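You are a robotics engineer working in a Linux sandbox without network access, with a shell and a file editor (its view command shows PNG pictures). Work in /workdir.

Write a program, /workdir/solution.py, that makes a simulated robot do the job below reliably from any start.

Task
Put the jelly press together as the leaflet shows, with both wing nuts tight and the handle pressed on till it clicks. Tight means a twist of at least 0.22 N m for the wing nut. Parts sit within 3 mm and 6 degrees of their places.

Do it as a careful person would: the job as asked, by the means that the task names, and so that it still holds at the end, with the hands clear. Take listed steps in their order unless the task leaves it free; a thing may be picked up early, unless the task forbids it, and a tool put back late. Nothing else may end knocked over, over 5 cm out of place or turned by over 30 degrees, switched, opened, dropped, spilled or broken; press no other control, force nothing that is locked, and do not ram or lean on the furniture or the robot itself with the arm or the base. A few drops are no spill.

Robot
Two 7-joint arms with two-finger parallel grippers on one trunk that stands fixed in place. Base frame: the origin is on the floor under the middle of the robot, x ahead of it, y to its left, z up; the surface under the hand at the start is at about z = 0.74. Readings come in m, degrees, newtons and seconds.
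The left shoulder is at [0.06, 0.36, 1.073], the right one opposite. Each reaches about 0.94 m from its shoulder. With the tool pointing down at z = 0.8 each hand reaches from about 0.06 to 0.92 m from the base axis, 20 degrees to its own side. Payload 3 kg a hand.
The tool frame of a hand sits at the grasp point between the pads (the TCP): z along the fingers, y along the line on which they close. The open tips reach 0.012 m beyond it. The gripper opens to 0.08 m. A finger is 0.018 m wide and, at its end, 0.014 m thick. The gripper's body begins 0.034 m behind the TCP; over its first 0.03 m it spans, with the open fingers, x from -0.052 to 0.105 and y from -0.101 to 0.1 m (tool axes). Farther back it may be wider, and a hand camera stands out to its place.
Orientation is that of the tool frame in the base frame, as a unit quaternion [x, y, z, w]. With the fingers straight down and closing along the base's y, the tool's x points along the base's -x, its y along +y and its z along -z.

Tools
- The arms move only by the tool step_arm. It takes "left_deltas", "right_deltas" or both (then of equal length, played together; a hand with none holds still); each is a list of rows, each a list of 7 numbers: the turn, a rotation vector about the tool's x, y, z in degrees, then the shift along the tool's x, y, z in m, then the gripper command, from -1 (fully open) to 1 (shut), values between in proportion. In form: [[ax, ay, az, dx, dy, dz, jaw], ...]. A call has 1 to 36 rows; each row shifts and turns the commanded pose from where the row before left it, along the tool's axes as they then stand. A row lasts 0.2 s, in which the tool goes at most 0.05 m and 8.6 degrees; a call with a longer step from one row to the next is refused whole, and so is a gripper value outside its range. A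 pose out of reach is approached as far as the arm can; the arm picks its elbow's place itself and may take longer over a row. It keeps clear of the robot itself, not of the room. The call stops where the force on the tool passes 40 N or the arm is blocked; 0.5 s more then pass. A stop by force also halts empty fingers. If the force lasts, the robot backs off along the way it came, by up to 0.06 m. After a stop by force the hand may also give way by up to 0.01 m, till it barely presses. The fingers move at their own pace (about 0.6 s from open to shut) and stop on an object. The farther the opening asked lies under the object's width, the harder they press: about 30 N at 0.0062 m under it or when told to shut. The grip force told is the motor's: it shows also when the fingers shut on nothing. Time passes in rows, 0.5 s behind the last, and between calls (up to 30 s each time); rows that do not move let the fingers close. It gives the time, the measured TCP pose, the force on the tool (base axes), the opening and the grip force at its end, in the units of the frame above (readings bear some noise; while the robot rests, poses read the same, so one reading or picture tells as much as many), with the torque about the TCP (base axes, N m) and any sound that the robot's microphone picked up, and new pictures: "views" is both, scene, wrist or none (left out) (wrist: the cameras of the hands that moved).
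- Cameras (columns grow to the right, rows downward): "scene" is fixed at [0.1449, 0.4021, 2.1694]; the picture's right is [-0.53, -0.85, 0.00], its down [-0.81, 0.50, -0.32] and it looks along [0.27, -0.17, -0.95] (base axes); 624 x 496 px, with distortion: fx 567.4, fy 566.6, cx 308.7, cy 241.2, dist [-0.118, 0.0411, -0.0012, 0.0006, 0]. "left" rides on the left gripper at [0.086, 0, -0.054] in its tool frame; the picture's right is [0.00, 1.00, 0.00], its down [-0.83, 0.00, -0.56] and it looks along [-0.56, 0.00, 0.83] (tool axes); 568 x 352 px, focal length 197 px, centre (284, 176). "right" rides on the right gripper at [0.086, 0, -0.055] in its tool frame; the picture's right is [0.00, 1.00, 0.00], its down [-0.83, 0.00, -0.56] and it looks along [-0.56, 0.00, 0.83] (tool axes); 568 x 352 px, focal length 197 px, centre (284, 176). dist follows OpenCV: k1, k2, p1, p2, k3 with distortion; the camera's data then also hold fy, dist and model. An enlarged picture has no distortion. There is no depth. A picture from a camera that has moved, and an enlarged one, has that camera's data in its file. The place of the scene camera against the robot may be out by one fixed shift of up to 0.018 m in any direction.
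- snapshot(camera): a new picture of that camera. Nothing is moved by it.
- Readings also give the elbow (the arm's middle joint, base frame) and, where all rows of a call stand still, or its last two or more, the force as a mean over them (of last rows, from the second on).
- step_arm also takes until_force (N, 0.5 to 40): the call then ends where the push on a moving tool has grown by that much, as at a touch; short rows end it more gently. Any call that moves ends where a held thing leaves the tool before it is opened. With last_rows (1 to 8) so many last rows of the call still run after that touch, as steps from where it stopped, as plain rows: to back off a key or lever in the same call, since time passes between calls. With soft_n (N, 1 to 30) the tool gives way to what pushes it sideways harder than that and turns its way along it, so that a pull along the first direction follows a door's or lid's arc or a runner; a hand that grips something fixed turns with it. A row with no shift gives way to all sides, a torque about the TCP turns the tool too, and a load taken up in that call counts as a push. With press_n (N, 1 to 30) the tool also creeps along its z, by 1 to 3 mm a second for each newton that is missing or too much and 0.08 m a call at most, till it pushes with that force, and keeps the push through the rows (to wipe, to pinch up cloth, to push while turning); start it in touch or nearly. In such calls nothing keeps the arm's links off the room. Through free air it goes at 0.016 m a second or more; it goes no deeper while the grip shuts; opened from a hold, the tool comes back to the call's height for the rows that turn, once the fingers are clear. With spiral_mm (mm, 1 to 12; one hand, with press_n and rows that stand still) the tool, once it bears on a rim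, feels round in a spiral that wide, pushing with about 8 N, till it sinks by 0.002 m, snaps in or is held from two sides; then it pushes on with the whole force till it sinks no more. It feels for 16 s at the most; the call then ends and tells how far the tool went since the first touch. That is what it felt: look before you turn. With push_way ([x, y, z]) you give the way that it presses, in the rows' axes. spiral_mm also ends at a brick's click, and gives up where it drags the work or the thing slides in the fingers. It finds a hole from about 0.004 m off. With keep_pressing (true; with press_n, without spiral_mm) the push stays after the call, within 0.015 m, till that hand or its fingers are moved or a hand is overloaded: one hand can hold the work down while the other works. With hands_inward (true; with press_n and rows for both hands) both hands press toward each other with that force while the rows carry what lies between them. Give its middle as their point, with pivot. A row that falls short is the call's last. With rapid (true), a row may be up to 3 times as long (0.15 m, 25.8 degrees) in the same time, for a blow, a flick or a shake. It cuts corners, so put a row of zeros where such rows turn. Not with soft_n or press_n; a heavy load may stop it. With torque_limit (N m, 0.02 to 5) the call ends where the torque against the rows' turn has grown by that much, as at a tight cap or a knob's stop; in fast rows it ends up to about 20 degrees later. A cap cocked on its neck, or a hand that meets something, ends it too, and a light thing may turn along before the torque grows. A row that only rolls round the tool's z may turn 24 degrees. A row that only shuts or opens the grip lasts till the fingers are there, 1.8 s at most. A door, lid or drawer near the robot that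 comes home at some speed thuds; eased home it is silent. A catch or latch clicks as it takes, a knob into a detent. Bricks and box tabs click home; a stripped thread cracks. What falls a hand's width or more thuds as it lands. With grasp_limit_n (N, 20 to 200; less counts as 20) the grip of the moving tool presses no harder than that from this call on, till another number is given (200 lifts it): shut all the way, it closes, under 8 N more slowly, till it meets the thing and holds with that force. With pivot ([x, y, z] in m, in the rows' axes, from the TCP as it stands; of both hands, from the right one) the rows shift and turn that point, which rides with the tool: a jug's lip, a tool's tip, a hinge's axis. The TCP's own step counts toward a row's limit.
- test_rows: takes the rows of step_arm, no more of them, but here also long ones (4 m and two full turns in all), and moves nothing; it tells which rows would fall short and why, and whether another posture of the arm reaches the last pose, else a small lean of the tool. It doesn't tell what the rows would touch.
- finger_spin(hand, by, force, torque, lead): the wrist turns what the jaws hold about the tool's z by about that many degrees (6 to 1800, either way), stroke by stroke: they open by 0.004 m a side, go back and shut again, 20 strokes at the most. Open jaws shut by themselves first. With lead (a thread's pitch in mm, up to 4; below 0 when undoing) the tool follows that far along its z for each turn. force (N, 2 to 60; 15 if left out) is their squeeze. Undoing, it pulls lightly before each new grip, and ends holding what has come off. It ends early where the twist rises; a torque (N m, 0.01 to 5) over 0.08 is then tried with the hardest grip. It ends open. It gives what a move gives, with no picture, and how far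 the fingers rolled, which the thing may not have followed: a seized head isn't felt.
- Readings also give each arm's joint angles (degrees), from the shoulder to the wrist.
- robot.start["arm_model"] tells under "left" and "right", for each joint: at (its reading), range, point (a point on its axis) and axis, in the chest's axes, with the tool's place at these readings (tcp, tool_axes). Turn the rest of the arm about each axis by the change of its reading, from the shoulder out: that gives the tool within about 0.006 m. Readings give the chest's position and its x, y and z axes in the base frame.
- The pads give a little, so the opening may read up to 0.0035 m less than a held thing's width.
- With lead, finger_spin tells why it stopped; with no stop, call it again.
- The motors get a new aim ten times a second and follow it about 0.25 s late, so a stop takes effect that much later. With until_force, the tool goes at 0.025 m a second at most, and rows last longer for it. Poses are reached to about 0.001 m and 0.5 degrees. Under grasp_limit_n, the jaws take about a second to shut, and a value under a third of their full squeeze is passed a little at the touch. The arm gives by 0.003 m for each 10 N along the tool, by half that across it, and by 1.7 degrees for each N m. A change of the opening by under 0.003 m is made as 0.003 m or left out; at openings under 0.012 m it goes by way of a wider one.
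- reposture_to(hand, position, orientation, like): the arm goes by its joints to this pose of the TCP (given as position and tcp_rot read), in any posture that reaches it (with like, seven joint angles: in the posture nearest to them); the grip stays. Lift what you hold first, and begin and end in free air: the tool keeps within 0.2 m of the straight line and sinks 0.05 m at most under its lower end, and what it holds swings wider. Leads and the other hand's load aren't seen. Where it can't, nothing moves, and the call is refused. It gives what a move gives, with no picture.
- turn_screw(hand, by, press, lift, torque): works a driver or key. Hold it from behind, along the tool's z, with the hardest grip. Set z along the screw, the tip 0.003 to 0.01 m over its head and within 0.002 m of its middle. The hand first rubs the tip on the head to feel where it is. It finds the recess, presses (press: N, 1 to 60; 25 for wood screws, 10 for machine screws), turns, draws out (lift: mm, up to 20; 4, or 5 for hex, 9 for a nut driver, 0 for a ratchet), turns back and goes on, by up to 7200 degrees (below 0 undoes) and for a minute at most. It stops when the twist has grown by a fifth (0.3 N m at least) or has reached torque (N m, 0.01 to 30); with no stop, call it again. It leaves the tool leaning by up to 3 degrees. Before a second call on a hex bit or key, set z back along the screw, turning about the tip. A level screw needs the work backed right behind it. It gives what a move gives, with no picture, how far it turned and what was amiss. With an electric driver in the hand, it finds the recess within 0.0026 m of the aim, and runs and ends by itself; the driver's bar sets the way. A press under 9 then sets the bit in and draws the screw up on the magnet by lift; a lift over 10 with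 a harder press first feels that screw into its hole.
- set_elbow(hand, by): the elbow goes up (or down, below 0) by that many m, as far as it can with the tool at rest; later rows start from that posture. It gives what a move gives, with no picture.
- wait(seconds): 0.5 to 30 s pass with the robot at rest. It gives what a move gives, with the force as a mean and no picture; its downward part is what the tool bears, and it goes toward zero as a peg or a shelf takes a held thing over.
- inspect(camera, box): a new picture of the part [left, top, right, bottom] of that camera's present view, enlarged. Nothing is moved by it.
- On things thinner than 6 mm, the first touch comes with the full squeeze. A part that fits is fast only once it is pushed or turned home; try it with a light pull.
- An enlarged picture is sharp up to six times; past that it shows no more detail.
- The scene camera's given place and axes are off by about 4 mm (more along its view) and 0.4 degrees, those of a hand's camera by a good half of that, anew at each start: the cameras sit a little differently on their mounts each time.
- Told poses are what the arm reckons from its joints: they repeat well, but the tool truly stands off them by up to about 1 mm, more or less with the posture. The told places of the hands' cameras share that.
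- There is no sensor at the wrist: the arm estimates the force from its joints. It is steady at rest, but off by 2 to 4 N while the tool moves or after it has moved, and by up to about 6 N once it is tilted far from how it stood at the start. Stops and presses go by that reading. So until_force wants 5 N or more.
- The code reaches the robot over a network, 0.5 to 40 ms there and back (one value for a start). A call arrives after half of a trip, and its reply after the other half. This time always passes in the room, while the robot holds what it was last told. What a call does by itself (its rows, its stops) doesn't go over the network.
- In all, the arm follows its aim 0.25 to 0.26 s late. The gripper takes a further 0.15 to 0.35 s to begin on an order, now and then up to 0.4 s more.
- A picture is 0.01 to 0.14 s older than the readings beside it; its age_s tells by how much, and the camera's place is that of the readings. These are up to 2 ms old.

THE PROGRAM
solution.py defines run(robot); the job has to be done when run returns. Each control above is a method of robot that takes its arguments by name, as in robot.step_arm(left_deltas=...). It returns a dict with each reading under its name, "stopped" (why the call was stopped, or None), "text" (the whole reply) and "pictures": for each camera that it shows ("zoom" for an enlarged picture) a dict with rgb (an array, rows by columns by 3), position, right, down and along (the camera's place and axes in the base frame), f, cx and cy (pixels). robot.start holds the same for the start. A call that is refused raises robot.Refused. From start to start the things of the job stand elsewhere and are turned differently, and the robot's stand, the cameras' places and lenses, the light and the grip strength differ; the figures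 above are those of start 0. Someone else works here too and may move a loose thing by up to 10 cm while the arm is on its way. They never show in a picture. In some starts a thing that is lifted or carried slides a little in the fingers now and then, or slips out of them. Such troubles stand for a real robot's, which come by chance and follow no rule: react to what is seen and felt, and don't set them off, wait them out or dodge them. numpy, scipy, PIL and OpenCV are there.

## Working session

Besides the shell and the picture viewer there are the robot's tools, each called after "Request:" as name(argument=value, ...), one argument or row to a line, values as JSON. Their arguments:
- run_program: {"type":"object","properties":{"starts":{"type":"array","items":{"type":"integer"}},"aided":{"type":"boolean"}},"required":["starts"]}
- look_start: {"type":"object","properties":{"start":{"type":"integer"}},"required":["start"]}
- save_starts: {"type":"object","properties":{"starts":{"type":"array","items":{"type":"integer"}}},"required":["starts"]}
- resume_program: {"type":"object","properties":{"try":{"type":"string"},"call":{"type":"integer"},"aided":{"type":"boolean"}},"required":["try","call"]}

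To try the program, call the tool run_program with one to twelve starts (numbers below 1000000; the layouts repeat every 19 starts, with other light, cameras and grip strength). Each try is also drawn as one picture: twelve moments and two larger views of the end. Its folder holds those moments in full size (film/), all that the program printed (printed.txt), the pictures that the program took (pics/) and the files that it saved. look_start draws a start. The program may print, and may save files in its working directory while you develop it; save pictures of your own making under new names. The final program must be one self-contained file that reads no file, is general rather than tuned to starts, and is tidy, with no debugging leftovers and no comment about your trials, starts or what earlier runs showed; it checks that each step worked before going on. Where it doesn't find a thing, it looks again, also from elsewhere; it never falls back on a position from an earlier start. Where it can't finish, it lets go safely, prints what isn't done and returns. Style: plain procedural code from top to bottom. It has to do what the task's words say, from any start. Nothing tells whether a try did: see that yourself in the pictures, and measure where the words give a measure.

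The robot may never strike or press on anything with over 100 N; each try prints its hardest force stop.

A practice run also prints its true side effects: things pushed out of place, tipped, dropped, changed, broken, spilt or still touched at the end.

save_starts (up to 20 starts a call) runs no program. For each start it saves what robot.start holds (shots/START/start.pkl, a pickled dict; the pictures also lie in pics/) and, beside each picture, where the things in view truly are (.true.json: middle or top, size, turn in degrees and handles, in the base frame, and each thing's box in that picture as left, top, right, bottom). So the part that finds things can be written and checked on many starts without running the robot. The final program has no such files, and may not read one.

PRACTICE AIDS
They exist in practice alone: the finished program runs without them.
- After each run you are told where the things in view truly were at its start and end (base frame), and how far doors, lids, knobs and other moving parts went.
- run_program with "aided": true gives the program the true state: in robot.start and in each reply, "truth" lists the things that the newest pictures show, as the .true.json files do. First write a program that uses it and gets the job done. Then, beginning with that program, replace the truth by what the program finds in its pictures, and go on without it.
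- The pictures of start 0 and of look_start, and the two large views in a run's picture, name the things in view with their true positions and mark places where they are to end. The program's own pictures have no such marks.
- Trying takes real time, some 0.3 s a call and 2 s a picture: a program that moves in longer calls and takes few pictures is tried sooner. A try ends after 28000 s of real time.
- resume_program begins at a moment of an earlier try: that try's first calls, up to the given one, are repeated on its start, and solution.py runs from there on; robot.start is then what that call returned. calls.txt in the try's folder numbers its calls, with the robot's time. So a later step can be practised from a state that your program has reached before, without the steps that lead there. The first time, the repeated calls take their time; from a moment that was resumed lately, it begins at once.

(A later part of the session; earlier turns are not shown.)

```bash
cd /workdir; ls; wc -l parts/*.py dev/*.py solution.py; cat build.py; cat dev/drop.py dev/droptest.py dev/devpart.py
```

```text
build.py
dev
parts
pics
runs
shots
solution.py
start0
tmp
   145 parts/a_head.py
   109 parts/b_shapes.py
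    65 parts/c_arm.py
   137 parts/d_see.py
   176 parts/e_find.py
   122 parts/f_kinds.py
   101 parts/g_room.py
   118 parts/h_move.py
   164 parts/i_look.py
   185 parts/j_plan.py
   320 parts/k_work.py
   128 parts/l_steps.py
    48 dev/colours.py
    40 dev/colours2.py
    52 dev/devpart.py
    40 dev/drop.py
    35 dev/droptest.py
   104 dev/e30.py
   340 dev/e31.py
    40 dev/e35.py
    40 dev/e36.py
    68 dev/e37.py
     5 dev/e38.py
    76 dev/e39.py
     5 dev/e40.py
    66 dev/explib.py
   126 dev/fitlib.py
    75 dev/lib.py
    30 dev/m_base.py
    42 dev/m_left.py
    36 dev/m_misc.py
    28 dev/m_pads.py
    28 dev/m_pads2.py
    18 dev/m_pads3.py
    38 dev/m_right.py
    20 dev/mkquick.py
    30 dev/mkresume.py
    11 dev/names.py
    15 dev/quick.py
    17 dev/resume.py
    17 dev/sheet.py
    12 dev/show.py
    16 dev/show2.py
    13 dev/slides.py
    12 dev/slips.py
     7 dev/sub.py
     9 dev/t1.py
     6 dev/t10.py
    13 dev/t11.py
    26 dev/t12.py
    17 dev/t13.py
    18 dev/t14.py
     7 dev/t15.py
    28 dev/t16.py
     7 dev/t17.py
    13 dev/t18.py
    17 dev/t2.py
    30 dev/t20.py
    17 dev/t21.py
    17 dev/t22.py
    11 dev/t23.py
    10 dev/t24.py
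    12 dev/t25.py
    20 dev/t26.py
    16 dev/t3.py
    14 dev/t30.py
    17 dev/t31.py
    13 dev/t32.py
    10 dev/t33.py
     5 dev/t34.py
    10 dev/t35.py
    11 dev/t36.py
     5 dev/t37.py
     9 dev/t4.py
    24 dev/t5.py
    12 dev/t6.py
     8 dev/t7.py
    53 dev/t8.py
     9 dev/t9.py
    13 dev/tight.py
     3 dev/x_go.py
    18 dev/x_nut.py
    27 dev/x_nut2.py
    44 dev/x_nut3.py
    12 dev/x_nut4.py
    16 dev/x_nut5.py
    27 dev/x_nut6.py
    29 dev/x_pan.py
    42 dev/x_refuse.py
    12 dev/x_smoke.py
    36 dev/x_survey.py
  1897 solution.py
  5990 total
import glob,sys,re
src=''.join(open(f).read() for f in sorted(glob.glob('/workdir/parts/[a-z]_*.py')))
if len(sys.argv)>1 and sys.argv[1]=='final':
    src=''.join(l for l in src.splitlines(True) if '#DEV' not in l)
else:
    src+=open('/workdir/dev/devpart.py').read()
    for extra in sys.argv[1:]: src+=open(extra).read()
open('/workdir/solution.py','w').write(src); compile(src,'solution.py','exec'); print(len(src.splitlines()),'lines')


# ---- development only: lets a carried thing fall, to practise finding it again
RANDOM = np.random.default_rng(int(time.time() * 1000) % 100000)
def let_fall(job, carry):
    arm = carry.arm
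    goal = tool_goal(carry, carry.place.rise)
    for other in job.arms:
        if other is not arm and apart(tool_pose(job, other), other.park)[0] > 0.03: travel_alone(job, other, other.park, True)
    first, *stops = route(job, arm, goal)
    height = chain(arm, first[None])[0][0, 2, 3] - tool_pose(job, arm)[2, 3]
    late = RANDOM.random() < 0.3
    if late:
        if height > 0.004: rise(job, arm, height)
        a = first + (stops[0] - first) * RANDOM.uniform(0, 0.6)
        if np.abs(a - first).max() > 3: swing_to(job, arm, a)
        way = chain(arm, (a + (stops[0] - first) * 0.05)[None])[0][0][:3, 3] - tool_pose(job, arm)[:3, 3]
        way = way / (np.linalg.norm(way) + 1e-9) * 0.01
    else:
        h = max(height, 0.08) * RANDOM.uniform(0.3, 1) - 0.03
        if h > 0.004: rise(job, arm, h)
        way = np.array([0, 0, 0.012])
    step = tool_pose(job, arm)[:3, :3].T @ way
    jaw = float(np.clip(1 - (opening(job, arm) + 0.004) / 0.04, -1, 1))
    spin = RANDOM.normal(0, 1.5, 3)
    say("DROP", carry.thing.kind.name, "late" if late else "early", tool_pose(job, arm))
    arm.aim = None
    play(job, arm, [[*spin, *step, jaw]] * 2 + [[*-spin, *step, jaw]] * 2)
    play(job, arm, [[0, 0, 0, 0, 0, 0, jaw]] * 3)
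    arm.jaw = 1.0
    if tool_pose(job, arm)[2, 3] < 0.95: rise(job, arm, 0.04)
    set_jaws(job, arm, 0)
    say("NOT DROPPED")
def log_truth(job, name):
    reply = job.robot.snapshot(camera="scene"); COUNT.calls += 1
    T = reply.get("truth"); T = T.get("things", T) if isinstance(T, dict) else T
    pickle.dump(T, open(f"t{COUNT.calls:04d}.pkl", "wb"))
    for t in T or []:
        if name in t["name"] and not (name == "stave" and abs(t["centre"][2] - 0.794) < 0.002 and not t.get("tilt")):
            say("TRUTH", str({k: v for k, v in t.items() if k not in ("box", "size")}))

def run(robot):
    job = begin(robot)
    for arm in job.arms: rise(job, arm, 1.17 - tool_pose(job, arm)[2, 3])
    survey(job, job.things)
    del VANTAGES[1:]
    steps = {name: place for name, place in leaflet_steps(job)[::-1]}
    names = ["stave", "stave", "stave", "cup", "hoop", "ram", "nut", "handle", "beam", "pan"]
    for name in names:
        thing = None
        try:
            job.failures = []
            loose = [t for t in named(job, name) if t.found and (t.host or name != "stave")]
            for _ in range(3):
                carry = plan(job, loose[RANDOM.integers(len(loose))], steps[name])
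                if carry.cost == np.inf: raise Setback("no plan")
                if take(job, carry): break
            else: raise Setback("no take")
            thing = carry.thing
            let_fall(job, carry)
            set_jaws(job, carry.arm, 0.08); carry.arm.load = None
        except job.mishaps as setback:
            say("SETBACK", str(setback))
        try:
            if thing:
                spot = tool_pose(job, carry.arm)[:3, 3] * [1, 1, 0] + [0, 0, 0.76]
                thing.host = None; thing.found = False; thing.pose = None
            recover(job, name)
            if thing:
                log_truth(job, name)
                v = look(job, job.arms[1], spot[None], 0.14); sketch(job, [v], "dropped_" + name)
                say("RESULT", name, thing.found, thing.pose)
                checkpoint(job)
        except job.mishaps as setback:
            say("SETBACK2", str(setback))


# ---- development only
import pickle, time
COUNT = SimpleNamespace(calls=0, pics=0, sketches=0, t0=time.process_time())
def fmt(a):
    if isinstance(a, np.ndarray) and a.shape == (4, 4): return f"[{a[0,3]:.4f} {a[1,3]:.4f} {a[2,3]:.4f} h{heading(a[:,0]):.0f} t{tilt(a):.0f}]"
    if isinstance(a, (np.ndarray, list, tuple)): return "(" + " ".join(f"{x:.1f}" for x in a) + ")"
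    if isinstance(a, (float, np.floating)): return f"{a:.2f}"
    return str(a)
def say(*a):
    open("log.txt", "a").write(f"{COUNT.calls:4d} " + " ".join(fmt(x) for x in a) + "\n")
def delta(a, b):
    t = to_twist(inverse(a) @ b)
    return np.r_[t[:3] * 1000, t[3:]]
def trace(job, arm, control, arguments):
    COUNT.calls += 1
    n = job.now; s = arm.side
    extra = {k: v for k, v in arguments.items() if k in ("until_force", "press_n", "torque_limit", "spiral_mm", "soft_n")}
    rows = arguments.get(s + "_deltas")
    open("trace.txt", "a").write(f"{COUNT.calls:4d} t{n['clock']:.0f} {s} {len(rows) if rows else 'swing'} {extra or ''} {fmt(tool_pose(job, arm))} w{n[s+'_width']*1000:.1f} g{n[s+'_grip_force']} F{fmt(n[s+'_contact_force'])} T{n[s+'_torque']} q{[round(x) for x in n[s+'_joint angles']]} {n['stopped'] or ''}\n")
    open("texts.txt", "a").write(f"{COUNT.calls:4d} {n['text']}\n")
    if n["stopped"] and "as much as was asked" not in n["stopped"]: say("  STOP", n["stopped"][:110])
    for l in n["text"].splitlines():
        if l.startswith("heard"): say("  HEARD", l)
def keep(job, arm, picture, view):
    COUNT.calls += 1; COUNT.pics += 1
    view.number = COUNT.calls
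    p = dict(picture); p["state"] = {k: v for k, v in job.now.items() if k not in ("text", "arm_model", "pictures", "truth")}
    p["side"], p["mount"], p["white"], p["pivot"] = arm.side, arm.mount, arm.white, arm.pivot
    p["things"] = [(t.kind.name, t.pose, t.found, t.host and t.host.kind.name, t.seat, t is arm.load) for t in job.things]
    pickle.dump(p, open(f"p{COUNT.calls:04d}.pkl", "wb"))
def sketch(job, views, name):
    from PIL import Image
    for v in views:
        im = cv2.resize(v.rgb, None, fx=1.5, fy=1.5, interpolation=cv2.INTER_CUBIC)
        for t in job.things:
            if t.found and in_picture(v, project(v, apply(t.pose, t.shape.points))[0]).any():
                p = project(v, edge_points(v, t.shape, t.pose, cover_of(job, [t]), 3)[0])[0]
                p = np.round((p + .5) * 1.5 - .5).astype(int); im[p[:, 1], p[:, 0]] = (255, 0, 255)
        cv2.putText(im, f"{v.number} {name}", (3, 14), 0, 0.5, (255, 255, 0))
        Image.fromarray(im).save(f"s{v.number:04d}_{name}.jpg", quality=92)
def checkpoint(job):
    if not hasattr(COUNT, "start"):
        COUNT.start = {k: v for k, v in job.robot.start.items() if k != "truth"}
        COUNT.start["pictures"] = {c: dict(p, rgb=np.zeros_like(p["rgb"])) for c, p in COUNT.start["pictures"].items()}
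    index = lambda items, x: next((k for k, y in enumerate(items) if y is x), None)
    S = dict(start=COUNT.start, outline=job.outline, now={k: v for k, v in job.now.items() if k not in ("arm_model", "pictures", "truth")},
             things=[dict({k: v for k, v in t.__dict__.items() if k not in ("kind", "shape", "grasps")}, host=index(job.things, t.host)) for t in job.things],
             arms=[dict(mount=a.mount, pivot=a.pivot, white=a.white, calibrated=a.calibrated, jaw=a.jaw, grip=a.grip, load=index(job.things, a.load), grasp=a.grasp,
                        origin=a.origin and (a.origin[0], index(job.things, a.origin[1]))) for a in job.arms])
    pickle.dump(S, open(f"c{COUNT.calls:04d}.pkl", "wb"))
```

```bash
cd /workdir; cat parts/a_head.py parts/b_shapes.py parts/d_see.py
```

```text
"""Puts the jelly press together: cup, pan, staves, hoop, ram, beam, wing nuts, handle."""
import copy
import itertools
import math
from types import SimpleNamespace

import cv2
import numpy as np
from scipy.spatial import ConvexHull
from scipy.spatial.transform import Rotation

MM = 0.001
TABLE = 0.74


# ---------------------------------------------------------------- poses (4 x 4 matrices)

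def shift(x=0.0, y=0.0, z=0.0):
    pose = np.eye(4)
    pose[:3, 3] = x, y, z
    return pose


def turn(x=0.0, y=0.0, z=0.0):
    """A turn by a rotation vector in degrees."""
    pose = np.eye(4)
    pose[:3, :3] = cv2.Rodrigues(np.radians([x, y, z]))[0]
    return pose


def frame(position, axes):
    """The pose at a position whose axes are nearest to the columns given."""
    left, _, right = np.linalg.svd(axes)
    pose = shift(*position)
    pose[:3, :3] = left @ right
    return pose


def inverse(pose):
    result = np.eye(4)
    result[:3, :3] = pose[:3, :3].T
    result[:3, 3] = -pose[:3, :3].T @ pose[:3, 3]
    return result


def apply(pose, points):
    return np.asarray(points) @ pose[:3, :3].T + pose[:3, 3]


def carried(poses, points):
    """Where some points of a frame are at many poses of it."""
    return points @ poses[:, :3, :3].transpose(0, 2, 1) + poses[:, None, :3, 3]


def to_pose(twist):
    """The pose of six numbers: shift in m, rotation vector in degrees."""
    return shift(*twist[:3]) @ turn(*twist[3:])


def to_twist(pose):
    return np.r_[pose[:3, 3], np.degrees(Rotation.from_matrix(pose[:3, :3]).as_rotvec())]


def apart(first, second):
    """Distance (m) and angle (degrees) between two poses."""
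    twist = to_twist(inverse(first) @ second)
    return np.linalg.norm(twist[:3]), np.linalg.norm(twist[3:])


def heading(vector):
    return math.degrees(math.atan2(vector[1], vector[0]))


def tilt(pose):
    """How far the z axis of a pose leans from straight up, in degrees."""
    return math.degrees(math.acos(np.clip(pose[2, 2], -1, 1)))


# ---------------------------------------------------------------- shapes (sizes in mm)

def loft(rings, colour, pose=np.eye(4), hollow=False):
    """A solid through rings of equally many corners. A hollow one joins its last ring to its first."""
    rings = np.array(rings, float)
    count, corners = rings.shape[:2]
    index = np.arange(count * corners).reshape(count, corners)
    lower = index if hollow else index[:-1]
    upper = np.roll(index, -1, 0)[:len(lower)]
    lower_next, upper_next = np.roll(lower, -1, 1), np.roll(upper, -1, 1)
    faces = [np.stack(face, -1).reshape(-1, 3) for face in ((lower, lower_next, upper_next), (lower, upper_next, upper))]
    if not hollow:
        fan = np.array([[0, k, k + 1] for k in range(1, corners - 1)])
        faces += [index[0][fan[:, ::-1]], index[-1][fan]]
    return apply(pose, rings.reshape(-1, 3) * MM), np.vstack(faces), colour


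def circle(radius, x=0.0, y=0.0, sides=48):
    angles = (np.arange(sides) + 0.5) * 2 * np.pi / sides
    return np.c_[x + radius * np.cos(angles), y + radius * np.sin(angles)]


def ring_at(outline, z):
    return np.c_[outline, np.full(len(outline), z)]


def lathe(profile, colour, pose=np.eye(4), sides=48, hollow=False):
    """A round solid of (radius, height) pairs."""
    return loft([ring_at(circle(radius, sides=sides), z) for radius, z in profile], colour, pose, hollow)


def block(profile, colour, pose=np.eye(4), hollow=False):
    """A square-edged solid of (half length, half width, height) triples."""
    return loft([[(x, -y, z), (x, y, z), (-x, y, z), (-x, -y, z)] for x, y, z in profile], colour, pose, hollow)


def slab(discs, profile, colour, pose=np.eye(4)):
    """A plate round some (radius, x, y) discs, of (inset, height) pairs."""
    def outline(inset):
        return np.vstack([circle(radius - inset, x, y, 40) for radius, x, y in discs])
    corners = ConvexHull(outline(0)).vertices
    return loft([ring_at(outline(inset)[corners], z) for inset, z in profile], colour, pose)


def mesh(*solids):
    """Joins solids, and lists the edges that can show in a picture with the faces on both their sides."""
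    starts = np.cumsum([0] + [len(solid[0]) for solid in solids])
    points = np.vstack([solid[0] for solid in solids])
    faces = np.vstack([solid[1] + start for solid, start in zip(solids, starts)])
    colours = np.concatenate([np.broadcast_to(solid[2], len(solid[1])) for solid in solids])
    normals = np.cross(points[faces[:, 1]] - points[faces[:, 0]], points[faces[:, 2]] - points[faces[:, 0]])
    areas = np.linalg.norm(normals, axis=1) / 2
    normals /= 2 * areas[:, None] + 1e-18
    sides = np.sort(np.stack([faces, np.roll(faces, -1, 1)], -1).reshape(-1, 2), 1)
    order = np.lexsort(sides.T)
    edges, beside = sides[order[::2]], (order // 3).reshape(-1, 2)
    bend = np.sum(normals[beside[:, 0]] * normals[beside[:, 1]], 1)
    real = bend < 0.9999
    return SimpleNamespace(points=points, faces=faces, colours=colours, normals=normals, areas=areas,
                           edges=edges[real], beside=beside[real], sharp=bend[real] < 0.85)


def skin(shape, spacing):
    """Points scattered over the faces of a shape."""
    random, count = np.random.default_rng(0), int(shape.areas.sum() / spacing ** 2)
    faces = shape.faces[random.choice(len(shape.faces), count, p=shape.areas / shape.areas.sum())]
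    return np.sum(random.dirichlet([1, 1, 1], (count, 1)).transpose(0, 2, 1) * shape.points[faces], 1)


def base_shape():
    """Origin under the platform's middle, x along the posts, the cup's seat toward -y."""
    solids = [slab([(25, 95, 0), (25, -95, 0), (38, 0, -118), (72, 0, 0)], [(0, 0), (0, 9), (1, 10)], "green"),
              lathe([(31.8, 10), (31.8, 16), (29.5, 16), (27.5, 14), (27.5, 10)], "green", shift(y=-0.118), hollow=True),
              lathe([(40, 10), (40, 56)], "green", sides=24),
              lathe([(83, 56), (83, 62.5), (81.5, 64)], "green", sides=72)]
    for side in (-1, 1):
        post = shift(side * 0.095)
        solids += [lathe([(14, 10), (14, 20), (10, 24)], "green", post, 24),
                   lathe([(8, 24), (8, 198)], "steel", post, 24),
                   lathe([(3.9, 198), (3.9, 223), (2.9, 224)], "steel", post, 24)]
        solids += [lathe([(3, 64), (3, 72), (0.8, 75)], "steel", shift(side * x, y), 12)
                   for x, y in ((0.0171, -0.077), (0.0559, 0.0559))]
    return mesh(*solids)


def cup_shape():
    return mesh(lathe([(27, 0), (27, 42), (23.7, 42), (23.7, 3)], "cream", hollow=True), lathe([(26, 0.5), (26, 3)], "cream"),
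                lathe([(27, 42), (27, 46), (23.7, 46), (23.7, 42)], "blue", hollow=True))


def pan_shape():
    """The spout points to -y."""
    solids = [lathe([(75, 0), (75, 24), (72, 24), (72, 4)], "grey", sides=72, hollow=True),
              lathe([(73, 0.5), (73, 4)], "grey", sides=24),
              lathe([(61, 4), (61, 15), (60, 16), (53, 13.7)], "grey", sides=72),
              block([(11.7, 14.5, 0), (11.7, 14.5, 4)], "grey", shift(y=-0.0875))]
    solids += [block([(1.5, 14.5, 0), (1.5, 14.5, 22)], "grey", shift(x, -0.0875)) for x in (-0.0117, 0.0117)]
    solids += [block([(5.9, 9.9, 16), (4.3, 8.3, 14.4)], "grey", turn(z=angle) @ shift(0.047), hollow=True)
               for angle in range(0, 360, 45)]
    return mesh(*solids)


def stave_shape():
    """Origin on top of the tenon, x through the thickness."""
    return mesh(block([(3, 7, -11), (4, 8, -10), (4, 8, 0)], "wood"),
                block([(6.8, 14.5, 0), (6.8, 14.5, 64)], "wood"),
                block([(4, 14.5, 64), (4, 14.5, 81.2), (1.2, 11.7, 84)], "wood"))


def hoop_shape():
    profile = [(54.6, 0), (54.6, 16), (52.6, 16), (51.6, 15), (51.6, 1), (52.6, 0)]
    return mesh(lathe([(flat / math.cos(math.pi / 8), z) for flat, z in profile], "black", sides=8, hollow=True))


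def ram_shape():
    return mesh(lathe([(39, 0), (39, 11), (38, 12)], "brown"), lathe([(12, 12), (12, 92)], "brown", sides=32),
                lathe([(12, 92), (12, 95), (11, 96)], "steel", sides=32))


def beam_shape():
    """Origin on the underside, x along the beam."""
    def outline(inset):
        angles = np.radians(np.linspace(-87.6, 87.6, 13))
        half = np.vstack([np.c_[95 + (13 - inset) * np.cos(angles), (13 - inset) * np.sin(angles)], [0, 17 - inset]])
        return np.vstack([half, -half])
    return mesh(loft([ring_at(outline(0), 0), ring_at(outline(0), 15), ring_at(outline(1), 16)], "green"),
                *[lathe([(4.3, -0.05), (4.3, 16.05)], "green", shift(x), 24) for x in (-0.095, 0.095)],
                lathe([(14, 16), (14, 25.5), (13, 26.5)], "brass", sides=32),
                lathe([(6.35, -18), (6.35, 50.5), (7.5, 50.6), (7.5, 51.5)], "steel", sides=32),
                block([(4.5, 4.5, 51.5), (4.5, 4.5, 63.8), (3.3, 3.3, 65)], "steel"))


def nut_shape():
    """The wings lie along x."""
    wing = np.array([(6.8, 1.8), (15.1, 3.8), (20.7, 10.4), (20.8, 19.2), (17.9, 21.6), (11.9, 21.2), (6.9, 12.4)])
    return mesh(lathe([(9, 0), (9, 12.2), (8.3, 12.9), (4.35, 12.9), (4.35, 0)], "brass", sides=32, hollow=True),
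                *[loft([ring_at(wing, -2.6), ring_at(wing, 2.6)], "brass", turn(z=angle) @ turn(x=90)) for angle in (0, 180)])


def handle_shape():
    """The bar lies along x."""
    return mesh(lathe([(14, 0), (14, 25), (11, 28)], "red", sides=32),
                lathe([(4.9, -58), (6.4, -56.5), (6.4, 56.5), (4.9, 58)], "red", shift(z=0.02) @ turn(y=90), 24))


def board(x, y, corner, height):
    return slab([(corner, a * (x - corner), b * (y - corner)) for a in (-1, 1) for b in (-1, 1)], [(0, 0), (0, height)], "wood")


def rack_shape():
    return mesh(board(50.5, 118, 5.6, 18))


def rest_shape():
    return mesh(board(80, 28, 4, 4), *[block([(8, 28, 4), (8, 28, 30)], "wood", shift(x)) for x in (-0.06, 0.06)])


def leaflet_shape():
    """A tent card that faces -x, with the origin in the middle of its front edge."""
    return mesh(loft([[(142 * up, -210, 263 * up), (241 - 98 * up, -210, 263 * up), (241 - 98 * up, 210, 263 * up),
                       (142 * up, 210, 263 * up)] for up in np.linspace(0, 1, 45)], "paper"))


def hand_shape(width):
    """What of the hand its own camera sees, a little too large."""
    inner = width / 2 / MM
    finger = [[(x, inner + near, z), (x, inner + far, z), (-x, inner + far, z), (-x, inner + near, z)]
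              for x, near, far, z in ((13, 9, 30, -36), (12, 8, 27, -24), (10, 4, 15, -7), (10, -0.7, 15, -6.5), (10, -0.7, 15, 12))]
    return mesh(loft(finger, "hand"), loft(finger, "hand", turn(z=180)), block([(21, 101, -100), (21, 101, -32)], "hand"))


def pad_lines():
    """The edges of the open black pads that stand out against the fingers and the room."""
    lines = np.array([[(8.5, 41.5, 10.1), (8.5, 47, 10.1)], [(8.5, 49.2, 7), (8.5, 49.2, -4.2)],
                      [(-8.5, 42.3, -5.15), (-8.5, 46, -5.15)], [(7.5, 47.95, -5.15), (-7.5, 47.95, -5.15)]])
    return np.vstack([lines, lines * [1, -1, 1]]) * MM


# ---------------------------------------------------------------- fitting shapes to pictures

def make_view(picture, mount, tool, width):
    camera = frame(picture["position"], np.c_[picture["right"], picture["down"], picture["along"]]) @ mount
    hand = hand_shape(width)
    return SimpleNamespace(rgb=picture["rgb"], smooth=cv2.GaussianBlur(picture["rgb"].astype(np.float32), (0, 0), 0.8),
                           camera=camera, eye=camera[:3, 3], focus=picture["f"], size=np.array(picture["rgb"].shape[1::-1]),
                           centre=np.array([picture["cx"], picture["cy"]]) - 0.5, hand=apply(tool, hand.points)[hand.faces])


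def project(view, points):
    """Pixels of points, and their depths."""
    seen = (points - view.eye) @ view.camera[:3, :3]
    return seen[..., :2] / np.maximum(seen[..., 2:], 0.005) * view.focus + view.centre, seen[..., 2]


def in_picture(view, pixels, border=3):
    return ((pixels > border) & (pixels < view.size - 1 - border)).all(-1)


def triangles(things):
    return np.vstack([apply(thing.pose, thing.shape.points)[thing.shape.faces] for thing in things] + [np.zeros((0, 3, 3))])


def hidden(view, points, cover):
    """Which points lie behind some of the triangles."""
    if not len(points):
        return np.zeros(0, bool)
    pixels, corners = project(view, points)[0], project(view, cover)[0]
    cover = cover[((corners.max(1) > pixels.min(0)) & (corners.min(1) < pixels.max(0))).all(1)] - view.eye
    weights = np.linalg.inv(cover[np.linalg.det(cover) < -1e-13]).astype(np.float32)
    rays = points - view.eye
    rays = (rays * (1 - 0.0004 / np.linalg.norm(rays, axis=1, keepdims=True))).astype(np.float32)
    a, b, c = (rays @ weights[:, :, k].T for k in range(3))
    return ((a > 0) & (b > 0) & (c > 0) & (a + b + c > 1)).any(1)


def points_along(view, lines, spacing):
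    """Points on lines, some pixels apart in the picture, and the lines' normals there."""
    ends, depths = project(view, lines)
    good = (depths > 0.02).all(1)
    lines, ends = lines[good], ends[good]
    steps = ends[:, 1] - ends[:, 0]
    lengths = np.linalg.norm(steps, axis=1)
    marks = np.r_[0, np.cumsum(lengths)]
    places = np.arange(spacing / 2, marks[-1], spacing)
    k = np.searchsorted(marks, places) - 1
    points = lines[k, 0] + (lines[k, 1] - lines[k, 0]) * ((places - marks[k]) / lengths[k])[:, None]
    good = in_picture(view, project(view, points)[0])
    return points[good], (steps[k, ::-1] * [1, -1] / lengths[k, None])[good]


def edge_points(view, shape, pose, cover, spacing=4):
    """Points on the outline and the creases of a shape that nothing hides."""
    corners = apply(pose, shape.points)
    facing = np.sum((apply(inverse(pose), view.eye) - shape.points[shape.faces[:, 0]]) * shape.normals, 1) > 0
    one, other = facing[shape.beside].T
    points, normals = points_along(view, corners[shape.edges[(one != other) | (one & shape.sharp)]], spacing)
    free = ~hidden(view, points, np.vstack([corners[shape.faces[facing]], view.hand, cover]))
    return points[free], normals[free]


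def edges_across(view, pixels, normals, reach):
    """Offsets and strengths of the picture's edges along the normals."""
    offsets = np.arange(-reach - 1, reach + 1.01, 0.5)
    line = pixels[:, None] + offsets[:, None] * normals[:, None]
    profile = np.mean([cv2.remap(view.smooth, (line + aside * normals[:, None, ::-1] * [-1, 1]).astype(np.float32), None,
                                 cv2.INTER_LINEAR, borderMode=cv2.BORDER_REPLICATE) for aside in (-1.5, 0, 1.5)], 0)
    slope = np.linalg.norm(profile[:, 2:] - profile[:, :-2], axis=2)
    before, here, after = slope[:, :-2], slope[:, 1:-1], slope[:, 2:]
    peak = (here > before) & (here >= after)
    offsets = offsets[2:-2] + 0.25 * (before - after) / np.minimum(before - 2 * here + after, -1e-6)
    return np.where(peak, offsets, 0), np.where(peak, np.clip((here - 2) / 15, 0, 1), 0)


def align(views, outline, pose, spread, blurs):
    """Moves a pose till the points that outline(view, pose) gives lie on edges of the pictures.

    spread: six columns of shifts and turns in the base axes by which it may be out.
    blurs: the reach in pixels, round by round. Gives the pose and the share of the points that found an edge."""
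    first, moved, support = pose, np.zeros(6), 0.0
    for blur in blurs:
        rates, offsets, strengths = [], [], []
        for view in views:
            points, normals = outline(view, pose)
            if len(points) < 8:
                continue
            pixels, depths = project(view, points)
            slant = -np.sum(normals * (pixels - view.centre), 1)
            gradient = np.c_[normals * view.focus, slant] / depths[:, None] @ view.camera[:3, :3].T
            rates.append(np.c_[gradient, np.radians(np.cross(points - pose[:3, 3], gradient))] @ spread)
            found = edges_across(view, pixels, normals, max(3, 3 * blur))
            offsets.append(found[0])
            strengths.append(found[1])
        if not rates:
            return first, 0.0
        rates, offsets, strengths, step = np.vstack(rates), np.vstack(offsets), np.vstack(strengths), np.zeros(6)
        for _ in range(8):
            votes = strengths * np.exp(-0.5 * ((offsets - (rates @ step)[:, None]) / blur) ** 2)
            total = votes.sum(1)
            weighted = rates.T * total / (total + 0.15) / (6 * blur ** 2)
            step = np.linalg.solve(weighted @ rates + np.eye(6), weighted @ ((votes * offsets).sum(1) / (total + 1e-9)) - moved)
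        moved += step
        support = np.mean(total > 0.15)
        twist = spread @ moved
        pose = shift(*(first[:3, 3] + twist[:3])) @ turn(*twist[3:]) @ frame((0, 0, 0), first[:3, :3])
    return pose, support


def fit(views, shape, pose, cover, spread, error, pivot=None):
    """Fits a shape whose outline may be out by about error (m). The spread is in the axes of the pivot, if there is one."""
    pivot = shift(*pose[:3, 3]) if pivot is None else pivot
    rigid = inverse(pivot) @ pose
    scale = max(view.focus / np.linalg.norm(pose[:3, 3] - view.eye) for view in views)
    blurs = np.geomspace(np.clip(error * scale, 2, 24), 1, 7)
    pivot, support = align(views, lambda view, at: edge_points(view, shape, at @ rigid, cover), pivot,
                           np.kron(np.eye(2), pivot[:3, :3]) * spread, [*blurs, 1])
    return pivot @ rigid, support


def camera_mount(view, tool):
    """How a hand's camera sits off its told place, from where it sees the open pads."""
    lines = apply(tool, pad_lines())
    points, normals = points_along(view, lines, 3)
    middles = apply(tool, np.sign(apply(inverse(tool), points)[:, 1:2]) * [0, 0.044, 0] + [0.002, 0, -0.001])
    outward = 3 * normals * np.sign(np.sum((project(view, points)[0] - project(view, middles)[0]) * normals, 1))[:, None]
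    offsets = np.mgrid[-7:7.1:0.5, -7:7.1:0.5, -6:6.1:1.5].reshape(3, -1).T * MM
    pixels = project(view, points + (offsets @ view.camera[:3, :3].T)[:, None])[0]
    shade = np.log(view.smooth.mean(2) + 10)
    outside, inside = (cv2.remap(shade, np.float32(pixels + way * outward), None, cv2.INTER_LINEAR) for way in (1, -1))
    rough = view.camera @ shift(*offsets[np.argmax((outside - inside).mean(1))])
    seen = apply(inverse(view.camera), lines)
    pose, support = align([view], lambda _, at: points_along(view, apply(at, seen), 2), rough,
                          np.diag([0.002] * 3 + [0.02] * 3), [2, 1.5, 1, 1])
    return inverse(pose) @ view.camera, support
```

```bash
cd /workdir; cat parts/e_find.py parts/f_kinds.py
```

```text
# ---------------------------------------------------------------- finding things by their colours

# Logarithms against the table top's colour (red over green, blue over green, brightness): in shade, in light, scatter.
COLOURS = {"table": ((0.02, -0.07, -0.65), (-0.02, 0.03, 0.25), 0.03),
           "green": ((-0.30, -0.06, -1.20), (-0.50, -0.04, -0.55), 0.10),
           "grey": ((-0.05, 0.09, -1.00), (-0.04, 0.14, 0.15), 0.04),
           "paper": ((-0.04, 0.08, -0.05), (-0.04, 0.13, 0.40), 0.035),
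           "blue": ((-0.40, 0.60, -0.70), (-0.09, 0.26, -0.40), 0.07),
           "wood": ((0.26, -0.38, -0.90), (0.11, -0.17, 0.10), 0.05),
           "black": ((0.02, -0.04, -1.90), (0.01, -0.04, -0.90), 0.07),
           "brown": ((0.30, -0.21, -1.30), (0.25, -0.14, -0.40), 0.05),
           "brass": ((0.24, -0.85, -1.20), (0.10, -0.42, -0.30), 0.08),
           "red": ((0.85, 0.01, -0.80), (0.40, 0.00, -0.45), 0.08)}


def on_level(view, pixels, height):
    """Where the rays through some pixels meet a level plane."""
    rays = np.c_[(np.reshape(pixels, (-1, 2)) - view.centre) / view.focus, np.ones(np.size(pixels) // 2)] @ view.camera[:3, :3].T
    return view.eye + rays * (height - view.eye[2]) / np.minimum(rays[:, 2:], -0.05)


def table_colour(view):
    """The commonest colour of what lies ahead of the robot at the table's height."""
    grid = np.mgrid[0.45:0.8:0.01, -0.5:0.5:0.01].reshape(2, -1).T
    pixels = project(view, np.c_[grid, np.full(len(grid), TABLE)])[0]
    columns, rows = pixels[in_picture(view, pixels)].astype(int).T
    return np.median(view.smooth[rows, columns], 0)


def colour_odds(view, white):
    """For each colour, how likely each pixel shows it."""
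    logs = np.log((view.rgb + np.float32(20)) / (white + 20))
    tones = np.dstack([logs[..., 0] - logs[..., 1], logs[..., 2] - logs[..., 1], logs.mean(2) / 4])
    odds = {}
    for name, (shade, light, scatter) in COLOURS.items():
        shade, light = np.float32([shade, light]) * np.float32([1, 1, 0.25])
        share = np.clip((tones - shade) @ (light - shade) / np.sum((light - shade) ** 2), 0, 1)
        odds[name] = np.exp(-0.5 * np.sum((tones - shade - share[..., None] * (light - shade)) ** 2, 2) / scatter ** 2)
    total = sum(odds.values()) + 0.02
    odds["grey"] = odds["grey"] + odds["paper"]  # grey metal glares white
    return {name: odd / total for name, odd in odds.items()}


def table_outline(view):
    """Corners of the stretch of table top that a picture shows."""
    mask = cv2.morphologyEx(np.uint8(view.odds["table"] + view.odds["paper"] > 0.7), cv2.MORPH_OPEN, np.ones((7, 7)))
    patches = cv2.findContours(mask, cv2.RETR_EXTERNAL, cv2.CHAIN_APPROX_NONE)[0]
    corners = on_level(view, max(patches, key=cv2.contourArea), TABLE)[:, :2]
    near = corners[corners[:, 0] < 0.9]
    return np.vstack([near, near * [0, 1] + [1.1, 0]])


def paint(view, cover, values=None):
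    """A picture of triangles with their values, the near ones on top."""
    canvas = np.zeros(view.size[::-1], np.uint8)
    pixels, depths = project(view, cover)
    shown = np.nonzero((np.linalg.det(cover - view.eye) < 0) & (depths > 0.005).all(1))[0]
    corners = np.round(pixels * 16).astype(np.int32)
    for k in shown[np.argsort(-depths[shown].mean(1))]:
        cv2.fillConvexPoly(canvas, corners[k], 1 if values is None else int(values[k]), cv2.LINE_8, 4)
    return canvas


def patch_and_border(view, shape, pose, colour):
    """The pixels that a shape's colour should fill, and a band round them."""
    patch = paint(view, apply(pose, shape.points)[shape.faces], shape.colours == colour)
    return patch > 0, cv2.dilate(patch, np.ones((9, 9))) > patch


def likeness(view, shape, pose, colour, cover):
    """How much more of its colour the picture has on a shape than beside it, and the share of it that is in sight."""
    patch, border = patch_and_border(view, shape, pose, colour)
    if not patch.any():
        return 0.0, 0.0
    sight = in_picture(view, project(view, apply(pose, shape.points))[0]).mean()
    nearer = np.linalg.norm(cover.mean(1) - view.eye, axis=1) < np.linalg.norm(pose[:3, 3] - view.eye)
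    free = paint(view, np.vstack([cover[nearer], view.hand])) == 0
    odds = view.odds[colour]
    inside, beside = (odds[mask & free].sum() / ((mask & free).sum() + 1) for mask in (patch, border))
    return inside - beside, sight * (patch & free).sum() / patch.sum()


def slide(view, odds, shape, colour, pose, reach):
    """Slides a shape over the table by up to reach pixels to where it matches its colour best. Gives score and pose."""
    patch, border = patch_and_border(view, shape, pose, colour)
    if not patch.any():
        return 0.0, pose
    left, top, width, height = cv2.boundingRect(border.astype(np.uint8))
    kernel = np.float32(patch / patch.sum() - border / (border.sum() + 1))[top:top + height, left:left + width]
    window = np.pad(odds, reach, constant_values=0.3)[top:top + height + 2 * reach, left:left + width + 2 * reach]
    _, score, _, best = cv2.minMaxLoc(cv2.matchTemplate(window, kernel, cv2.TM_CCORR))
    middle = np.array([left + width / 2, top + height / 2])
    before, after = on_level(view, [middle, middle + best - reach], apply(pose, shape.points)[:, 2].mean())
    return score, shift(*(after - before)) @ pose


def best_of(found, count):
    return sorted(found, key=lambda guess: -guess[0])[:count]


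def guesses(view, odds, shape, colour, rest, yaws):
    """Scores and poses of the ways in which a shape could lie on the table at some rest to give the patches of its colour."""
    mask = cv2.morphologyEx((odds > 0.4).astype(np.uint8), cv2.MORPH_CLOSE, np.ones((5, 5)))
    _, _, stats, centres = cv2.connectedComponentsWithStats(mask)
    keyed = shape.colours == colour
    middle = np.average(shape.points[shape.faces[keyed]].mean(1), 0, shape.areas[keyed])
    found = []
    for blob in 1 + np.argsort(-stats[1:, cv2.CC_STAT_AREA])[:4]:
        poses = [turn(z=yaw) @ rest for yaw in yaws]
        poses = [shift(*(on_level(view, centres[blob], TABLE + apply(pose, middle)[2])[0] - apply(pose, middle))) @ pose
                 for pose in poses]
        if 0 < patch_and_border(view, shape, poses[0], colour)[0].sum() < 6 * stats[blob, cv2.CC_STAT_AREA]:
            reach = int(np.clip(stats[blob, 2:4].max() / 2, 6, 60))
            found += [slide(view, odds, shape, colour, pose, reach) for pose in poses]
    for _ in range(2):
        found = [slide(view, odds, shape, colour, pose, 15) for _, pose in best_of(found, 6)]
    return best_of(found, 3)


def leaflet_guesses(views):
    """The poses at which the leaflet's front would have the most paper inside its rim and the least outside."""
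    grid = np.mgrid[0.6:1.1:0.012, -0.6:0.7:0.015, -32:33:4].reshape(3, -1).T
    poses = np.tile(np.eye(4), (len(grid), 1, 1))
    poses[:, :3, :3] = Rotation.from_euler("z", grid[:, 2], degrees=True).as_matrix()
    poses[:, :3, 3] = ring_at(grid[:, :2], TABLE)
    scores = np.zeros(len(grid))
    for inset in (0.008, -0.008):
        rim = [(y, inset) for y in np.linspace(-0.19, 0.19, 12)]
        rim += [(side * (0.21 - inset), up) for side in (-1, 1) for up in np.linspace(0.02, 0.2, 6)]
        points = carried(poses, np.array([(0.475 * up, y, 0.88 * max(up, 0)) for y, up in rim]))
        for view in views:
            columns, rows = np.clip(project(view, points)[0].round().astype(int), 0, view.size - 1).T
            scores += np.sign(inset) * cv2.blur(view.odds["paper"], (3, 3))[rows, columns].mean(0)
    return list(poses[np.argsort(-scores)[:4]])


def judge(views, shape, kind, pose, cover):
    """Fits a thing that rests near a pose. Its score adds up how well its edges (support) and its colour match the pictures."""
    for error in (0.006, 0.002):
        pose, support = fit(views, shape, pose, cover, [0.02, 0.02, *kind.play, 10], error)
    scores, sights = np.array([likeness(view, shape, pose, kind.colour, cover) for view in views]).T
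    return SimpleNamespace(pose=pose, support=support, score=support + scores @ sights / (sights.sum() + 0.05),
                           edges=sum(len(edge_points(view, shape, pose, cover)[0]) for view in views))


def best_match(views, shape, kind, poses, cover):
    """The best fit near some poses. Between it and the poses that look much like it, the edges that match decide."""
    if not poses:
        return SimpleNamespace(pose=None, support=0.0, score=0.0)
    best = max((judge(views, shape, kind, pose, cover) for pose in poses), key=lambda match: match.score)
    for _ in range(3):
        before, best = best, max([best] + [judge(views, shape, kind, best.pose @ other, cover) for other in kind.lookalikes],
                                 key=lambda match: match.edges * (match.support - 0.45))
        if best is before:
            break
    return best


def unexplained(view, colour, cover, outline):
    """The odds of a colour on the table, apart from the things that are known."""
    room = np.zeros(view.size[::-1], np.uint8)
    corners, depths = project(view, ring_at(np.vstack(np.linspace(outline, np.roll(outline, 1, 0), 40)), TABLE))
    cv2.fillConvexPoly(room, cv2.convexHull(corners[depths > 0.03].astype(np.int32)), 1)
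    known = cv2.dilate(paint(view, np.vstack([cover, view.hand])), np.ones((5, 5)))
    return np.float32(np.where(known, 0.3, view.odds[colour] * room))


def search(views, shape, kind, cover, outline, hunches=()):
    """The best fit to the pictures, on the table apart from the other things or near a hunch."""
    poses, odds = [*hunches], [unexplained(view, kind.colour, cover, outline) for view in views]
    for rest, yaws in kind.rests:
        found = [guess for view, odd in zip(views, odds) for guess in guesses(view, odd, shape, kind.colour, rest, yaws)]
        poses += [pose for _, pose in best_of(found, 2 + 4 // len(kind.rests))]
    return best_match(views, shape, kind, poses, cover)


# ---------------------------------------------------------------- the kinds of things, and how to hold them

X, Y, Z = np.eye(3)


def leans(most, least=0):
    return [lean for lean in range(-most, most + 1, 15) if abs(lean) >= least]


def make_grasp(pose, point, width, opening, cost, lying=0, final=True, blind=False, nudge=(0, 0, 0), give=0.005):
    """A pose of the tool in a thing's frame, with the point between the pads.

    lying: what it costs more unless the thing is upright. final: whether it will do for fitting the thing.
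    blind: whether the thing then hides its seat from the camera. give: by how much the width may fall short.
    nudge: a way in which the fingers slide till their edges bear on the thing."""
    return SimpleNamespace(pose=pose, point=point, width=width, opening=opening, cost=cost, lying=lying, final=final,
                           blind=blind, nudge=np.array(nudge), give=give)


def pinches(point, up, closing, width, cover, angles, gap=6, cost=0, **traits):
    """Grasps of a point (mm) from the side called up, leaning by some angles about the line on which the fingers close.

    The fingers' ends pass the point by cover, and stand off by gap a side before they shut."""
    grasps = []
    for lean in angles:
        behind = 12 * math.cos(math.radians(lean)) + 9 * abs(math.sin(math.radians(lean))) - cover
        pose = frame((point + behind * up) * MM, np.c_[np.cross(up, closing), closing, -up]) @ turn(y=lean)
        grasps.append(make_grasp(pose, np.array(point) * MM, width * MM, (width + 2 * gap) * MM, cost + (lean / 40) ** 2, **traits))
    return grasps


def pan_grasps():
    """By the spout, with the fingers' edges against the wall, which keeps the heavy pan from drooping."""
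    grasps = []
    for lean in leans(30):
        out = 73.8 + 9 * math.cos(math.radians(lean)) + 12 * abs(math.sin(math.radians(lean)))
        for way, blind in ((X, True), (-X, False)):
            grasps += pinches((0, -out, 12), Z, way, 26.4, 8, [lean], cost=abs(lean) / 8 + 4 * blind, blind=blind, nudge=Y)
    return grasps


def stave_grasps():
    """By the top. A lying one across its width or its thickness, at a slant so that it can be stood up."""
    grasps = pinches((0, 0, 75), Z, X, 8, 7, leans(90), gap=5) + pinches((0, 0, 75), Z, Y, 29, 7, leans(90), gap=5, cost=0.5)
    for way in (1, -1):
        grasps += pinches((0, 0, 70), X, way * Y, 29, 4, leans(60), cost=2) + pinches((0, 0, 75), Y, way * X, 8, 5, leans(60), cost=2)
        grasps += pinches((0, 0, 30), X, way * Y, 29, 4, leans(30), cost=3, final=False)
        grasps += pinches((0, 0, 30), Y, way * X, 13.6, 2, leans(30), cost=3, final=False)
    return grasps


def beam_grasps():
    """By the square head or the boss, with both posts in the camera's sight. Other ways only to bring it nearer."""
    grasps = pinches((0, 0, 58), Z, Y, 9, 4, leans(45), cost=2, lying=20, final=False)
    for lean in leans(90):
        grasps += pinches((0, 0, 58), Z, X, 9, 4, [lean], lying=20, final=abs(lean) <= 45)
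        if abs(lean) >= 30:
            grasps += pinches((0, 0, 22), Z, X, 28, 5.5, [lean], cost=1, nudge=-Z / 2, final=abs(lean) <= 45)
    grasps += pinches((0, 0, -9), -Z, X, 12.7, 6, leans(90, 45), cost=2, final=False)
    return grasps + [grasp for x in (-28, 28) for way in (Z, -Z)
                     for grasp in pinches((x, 0, 8), Y, way, 16, 8, leans(30), cost=4, final=False)]


def nut_grasps():
    """By the wing tips from the top. A lying one end to end, or by the wing tips, also where it has rolled or tipped."""
    grasps = pinches((0, 0, 15), Z, X, 41.6, 9, [0])
    for way in (1, -1):
        grasps += pinches((0, 0, 8), Y, way * Z, 16, 6.5, leans(45), gap=9, cost=4, final=False)
        for lie, cover, cost in ((turn(), 7, 1), (turn(z=18), 7.5, 2), (turn(z=-18), 7.5, 2), (turn(x=-34), 4, 2)):
            grasps += pinches((0, 0, 15), *apply(lie, [Y, way * X]), 41.6, cover, (-50, -40, -25, 0, 25, 40, 50),
                              cost=cost, final=False)
    return grasps


def handle_grasps():
    """By the hub, with the bar askew so that it doesn't hide the spindle. Other ways only to bring it nearer."""
    grasps = []
    for angle in (0, -24, 24):
        grasps += pinches((0, 0, 18), Z, apply(turn(z=angle), Y), 28, 10, leans(45), final=angle != 0)
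        for way in (Y, -Y):
            grasps += pinches((44, 0, 20), *apply(turn(x=angle), [Z, way]), 12.8, 7, leans(45), gap=8, cost=2, final=False)
    return grasps


def make_kind(name, shape, colour, rests, grasps=(), twins=2, fit=(0, 0, 0), play=(0.0005, 0.1, 0.1), lookalikes=()):
    """rests: how it can lie, and at which turns to look for it. twins: in how many turns about its z it looks alike.

    fit: how far (mm) over its seat it begins to go in, is let go, and is held for a look.
    play: how far its height and its tilts may be off those of a rest. lookalikes: moves that change its look only a little."""
    return SimpleNamespace(name=name, shape=shape, colour=colour, rests=rests, grasps=grasps, play=play, fit=np.array(fit) * MM,
                           twins=np.array([turn(z=360 * k / twins) for k in range(twins)]), lookalikes=lookalikes)


def make_kinds():
    level, half, whole = np.eye(4), range(0, 180, 10), range(0, 360, 10)

    def aside(height, angle=90):
        return shift(z=height * MM) @ turn(x=angle)

    kinds = [make_kind("leaflet", leaflet_shape(), "paper", []),
             make_kind("base", base_shape(), "green", [(level, whole)]),
             make_kind("rack", rack_shape(), "wood", [(level, half)]),
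             make_kind("rest", rest_shape(), "wood", [(level, half)]),
             make_kind("cup", cup_shape(), "blue", [(level, [0]), (aside(27), whole)],
                       pinches((0, 0, 36), Z, X, 54, 10, leans(90)), 24, (6, 0, 30)),
             make_kind("pan", pan_shape(), "grey", [(level, whole)], pan_grasps(), 1, (11, 9, 25),
                       lookalikes=[turn(z=angle) for angle in (22.5, *range(45, 360, 45))]),
             make_kind("stave", stave_shape(), "wood", [(shift(z=0.0068) @ turn(y=90), whole), (aside(14.5), whole)],
                       stave_grasps(), 2, (11, 0, 25)),
             make_kind("hoop", hoop_shape(), "black", [(level, range(0, 45, 9))],
                       [grasp for way in (X, -X) for grasp in pinches((53.1, 0, 13), Z, way, 3, 3.5, leans(45), gap=4)], 8, (20, 12, 35)),
             make_kind("ram", ram_shape(), "brown", [(level, [0]), (aside(37, 108), whole)],
                       pinches((0, 0, 88), Z, X, 24, 9, leans(90)), 24, (84, 0, 100)),
             make_kind("beam", beam_shape(), "green",
                       [(aside(17), whole), (shift(z=0.018), half), (shift(z=0.030), half), (shift(z=0.019) @ turn(y=10), whole)],
                       beam_grasps(), 2, (26, 0, 40), (0.004, 5, 5)),
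             make_kind("nut", nut_shape(), "brass", [(level, half), (aside(9), whole), (aside(14.3, 124), whole)],
                       nut_grasps(), 2, (10, 4, 25), (0.0005, 2, 2), [turn(z=-18), turn(z=18)]),
             make_kind("handle", handle_shape(), "red", [(level, half)], handle_grasps(), 2, (14, 0, 30))]
    return {kind.name: kind for kind in kinds}
```

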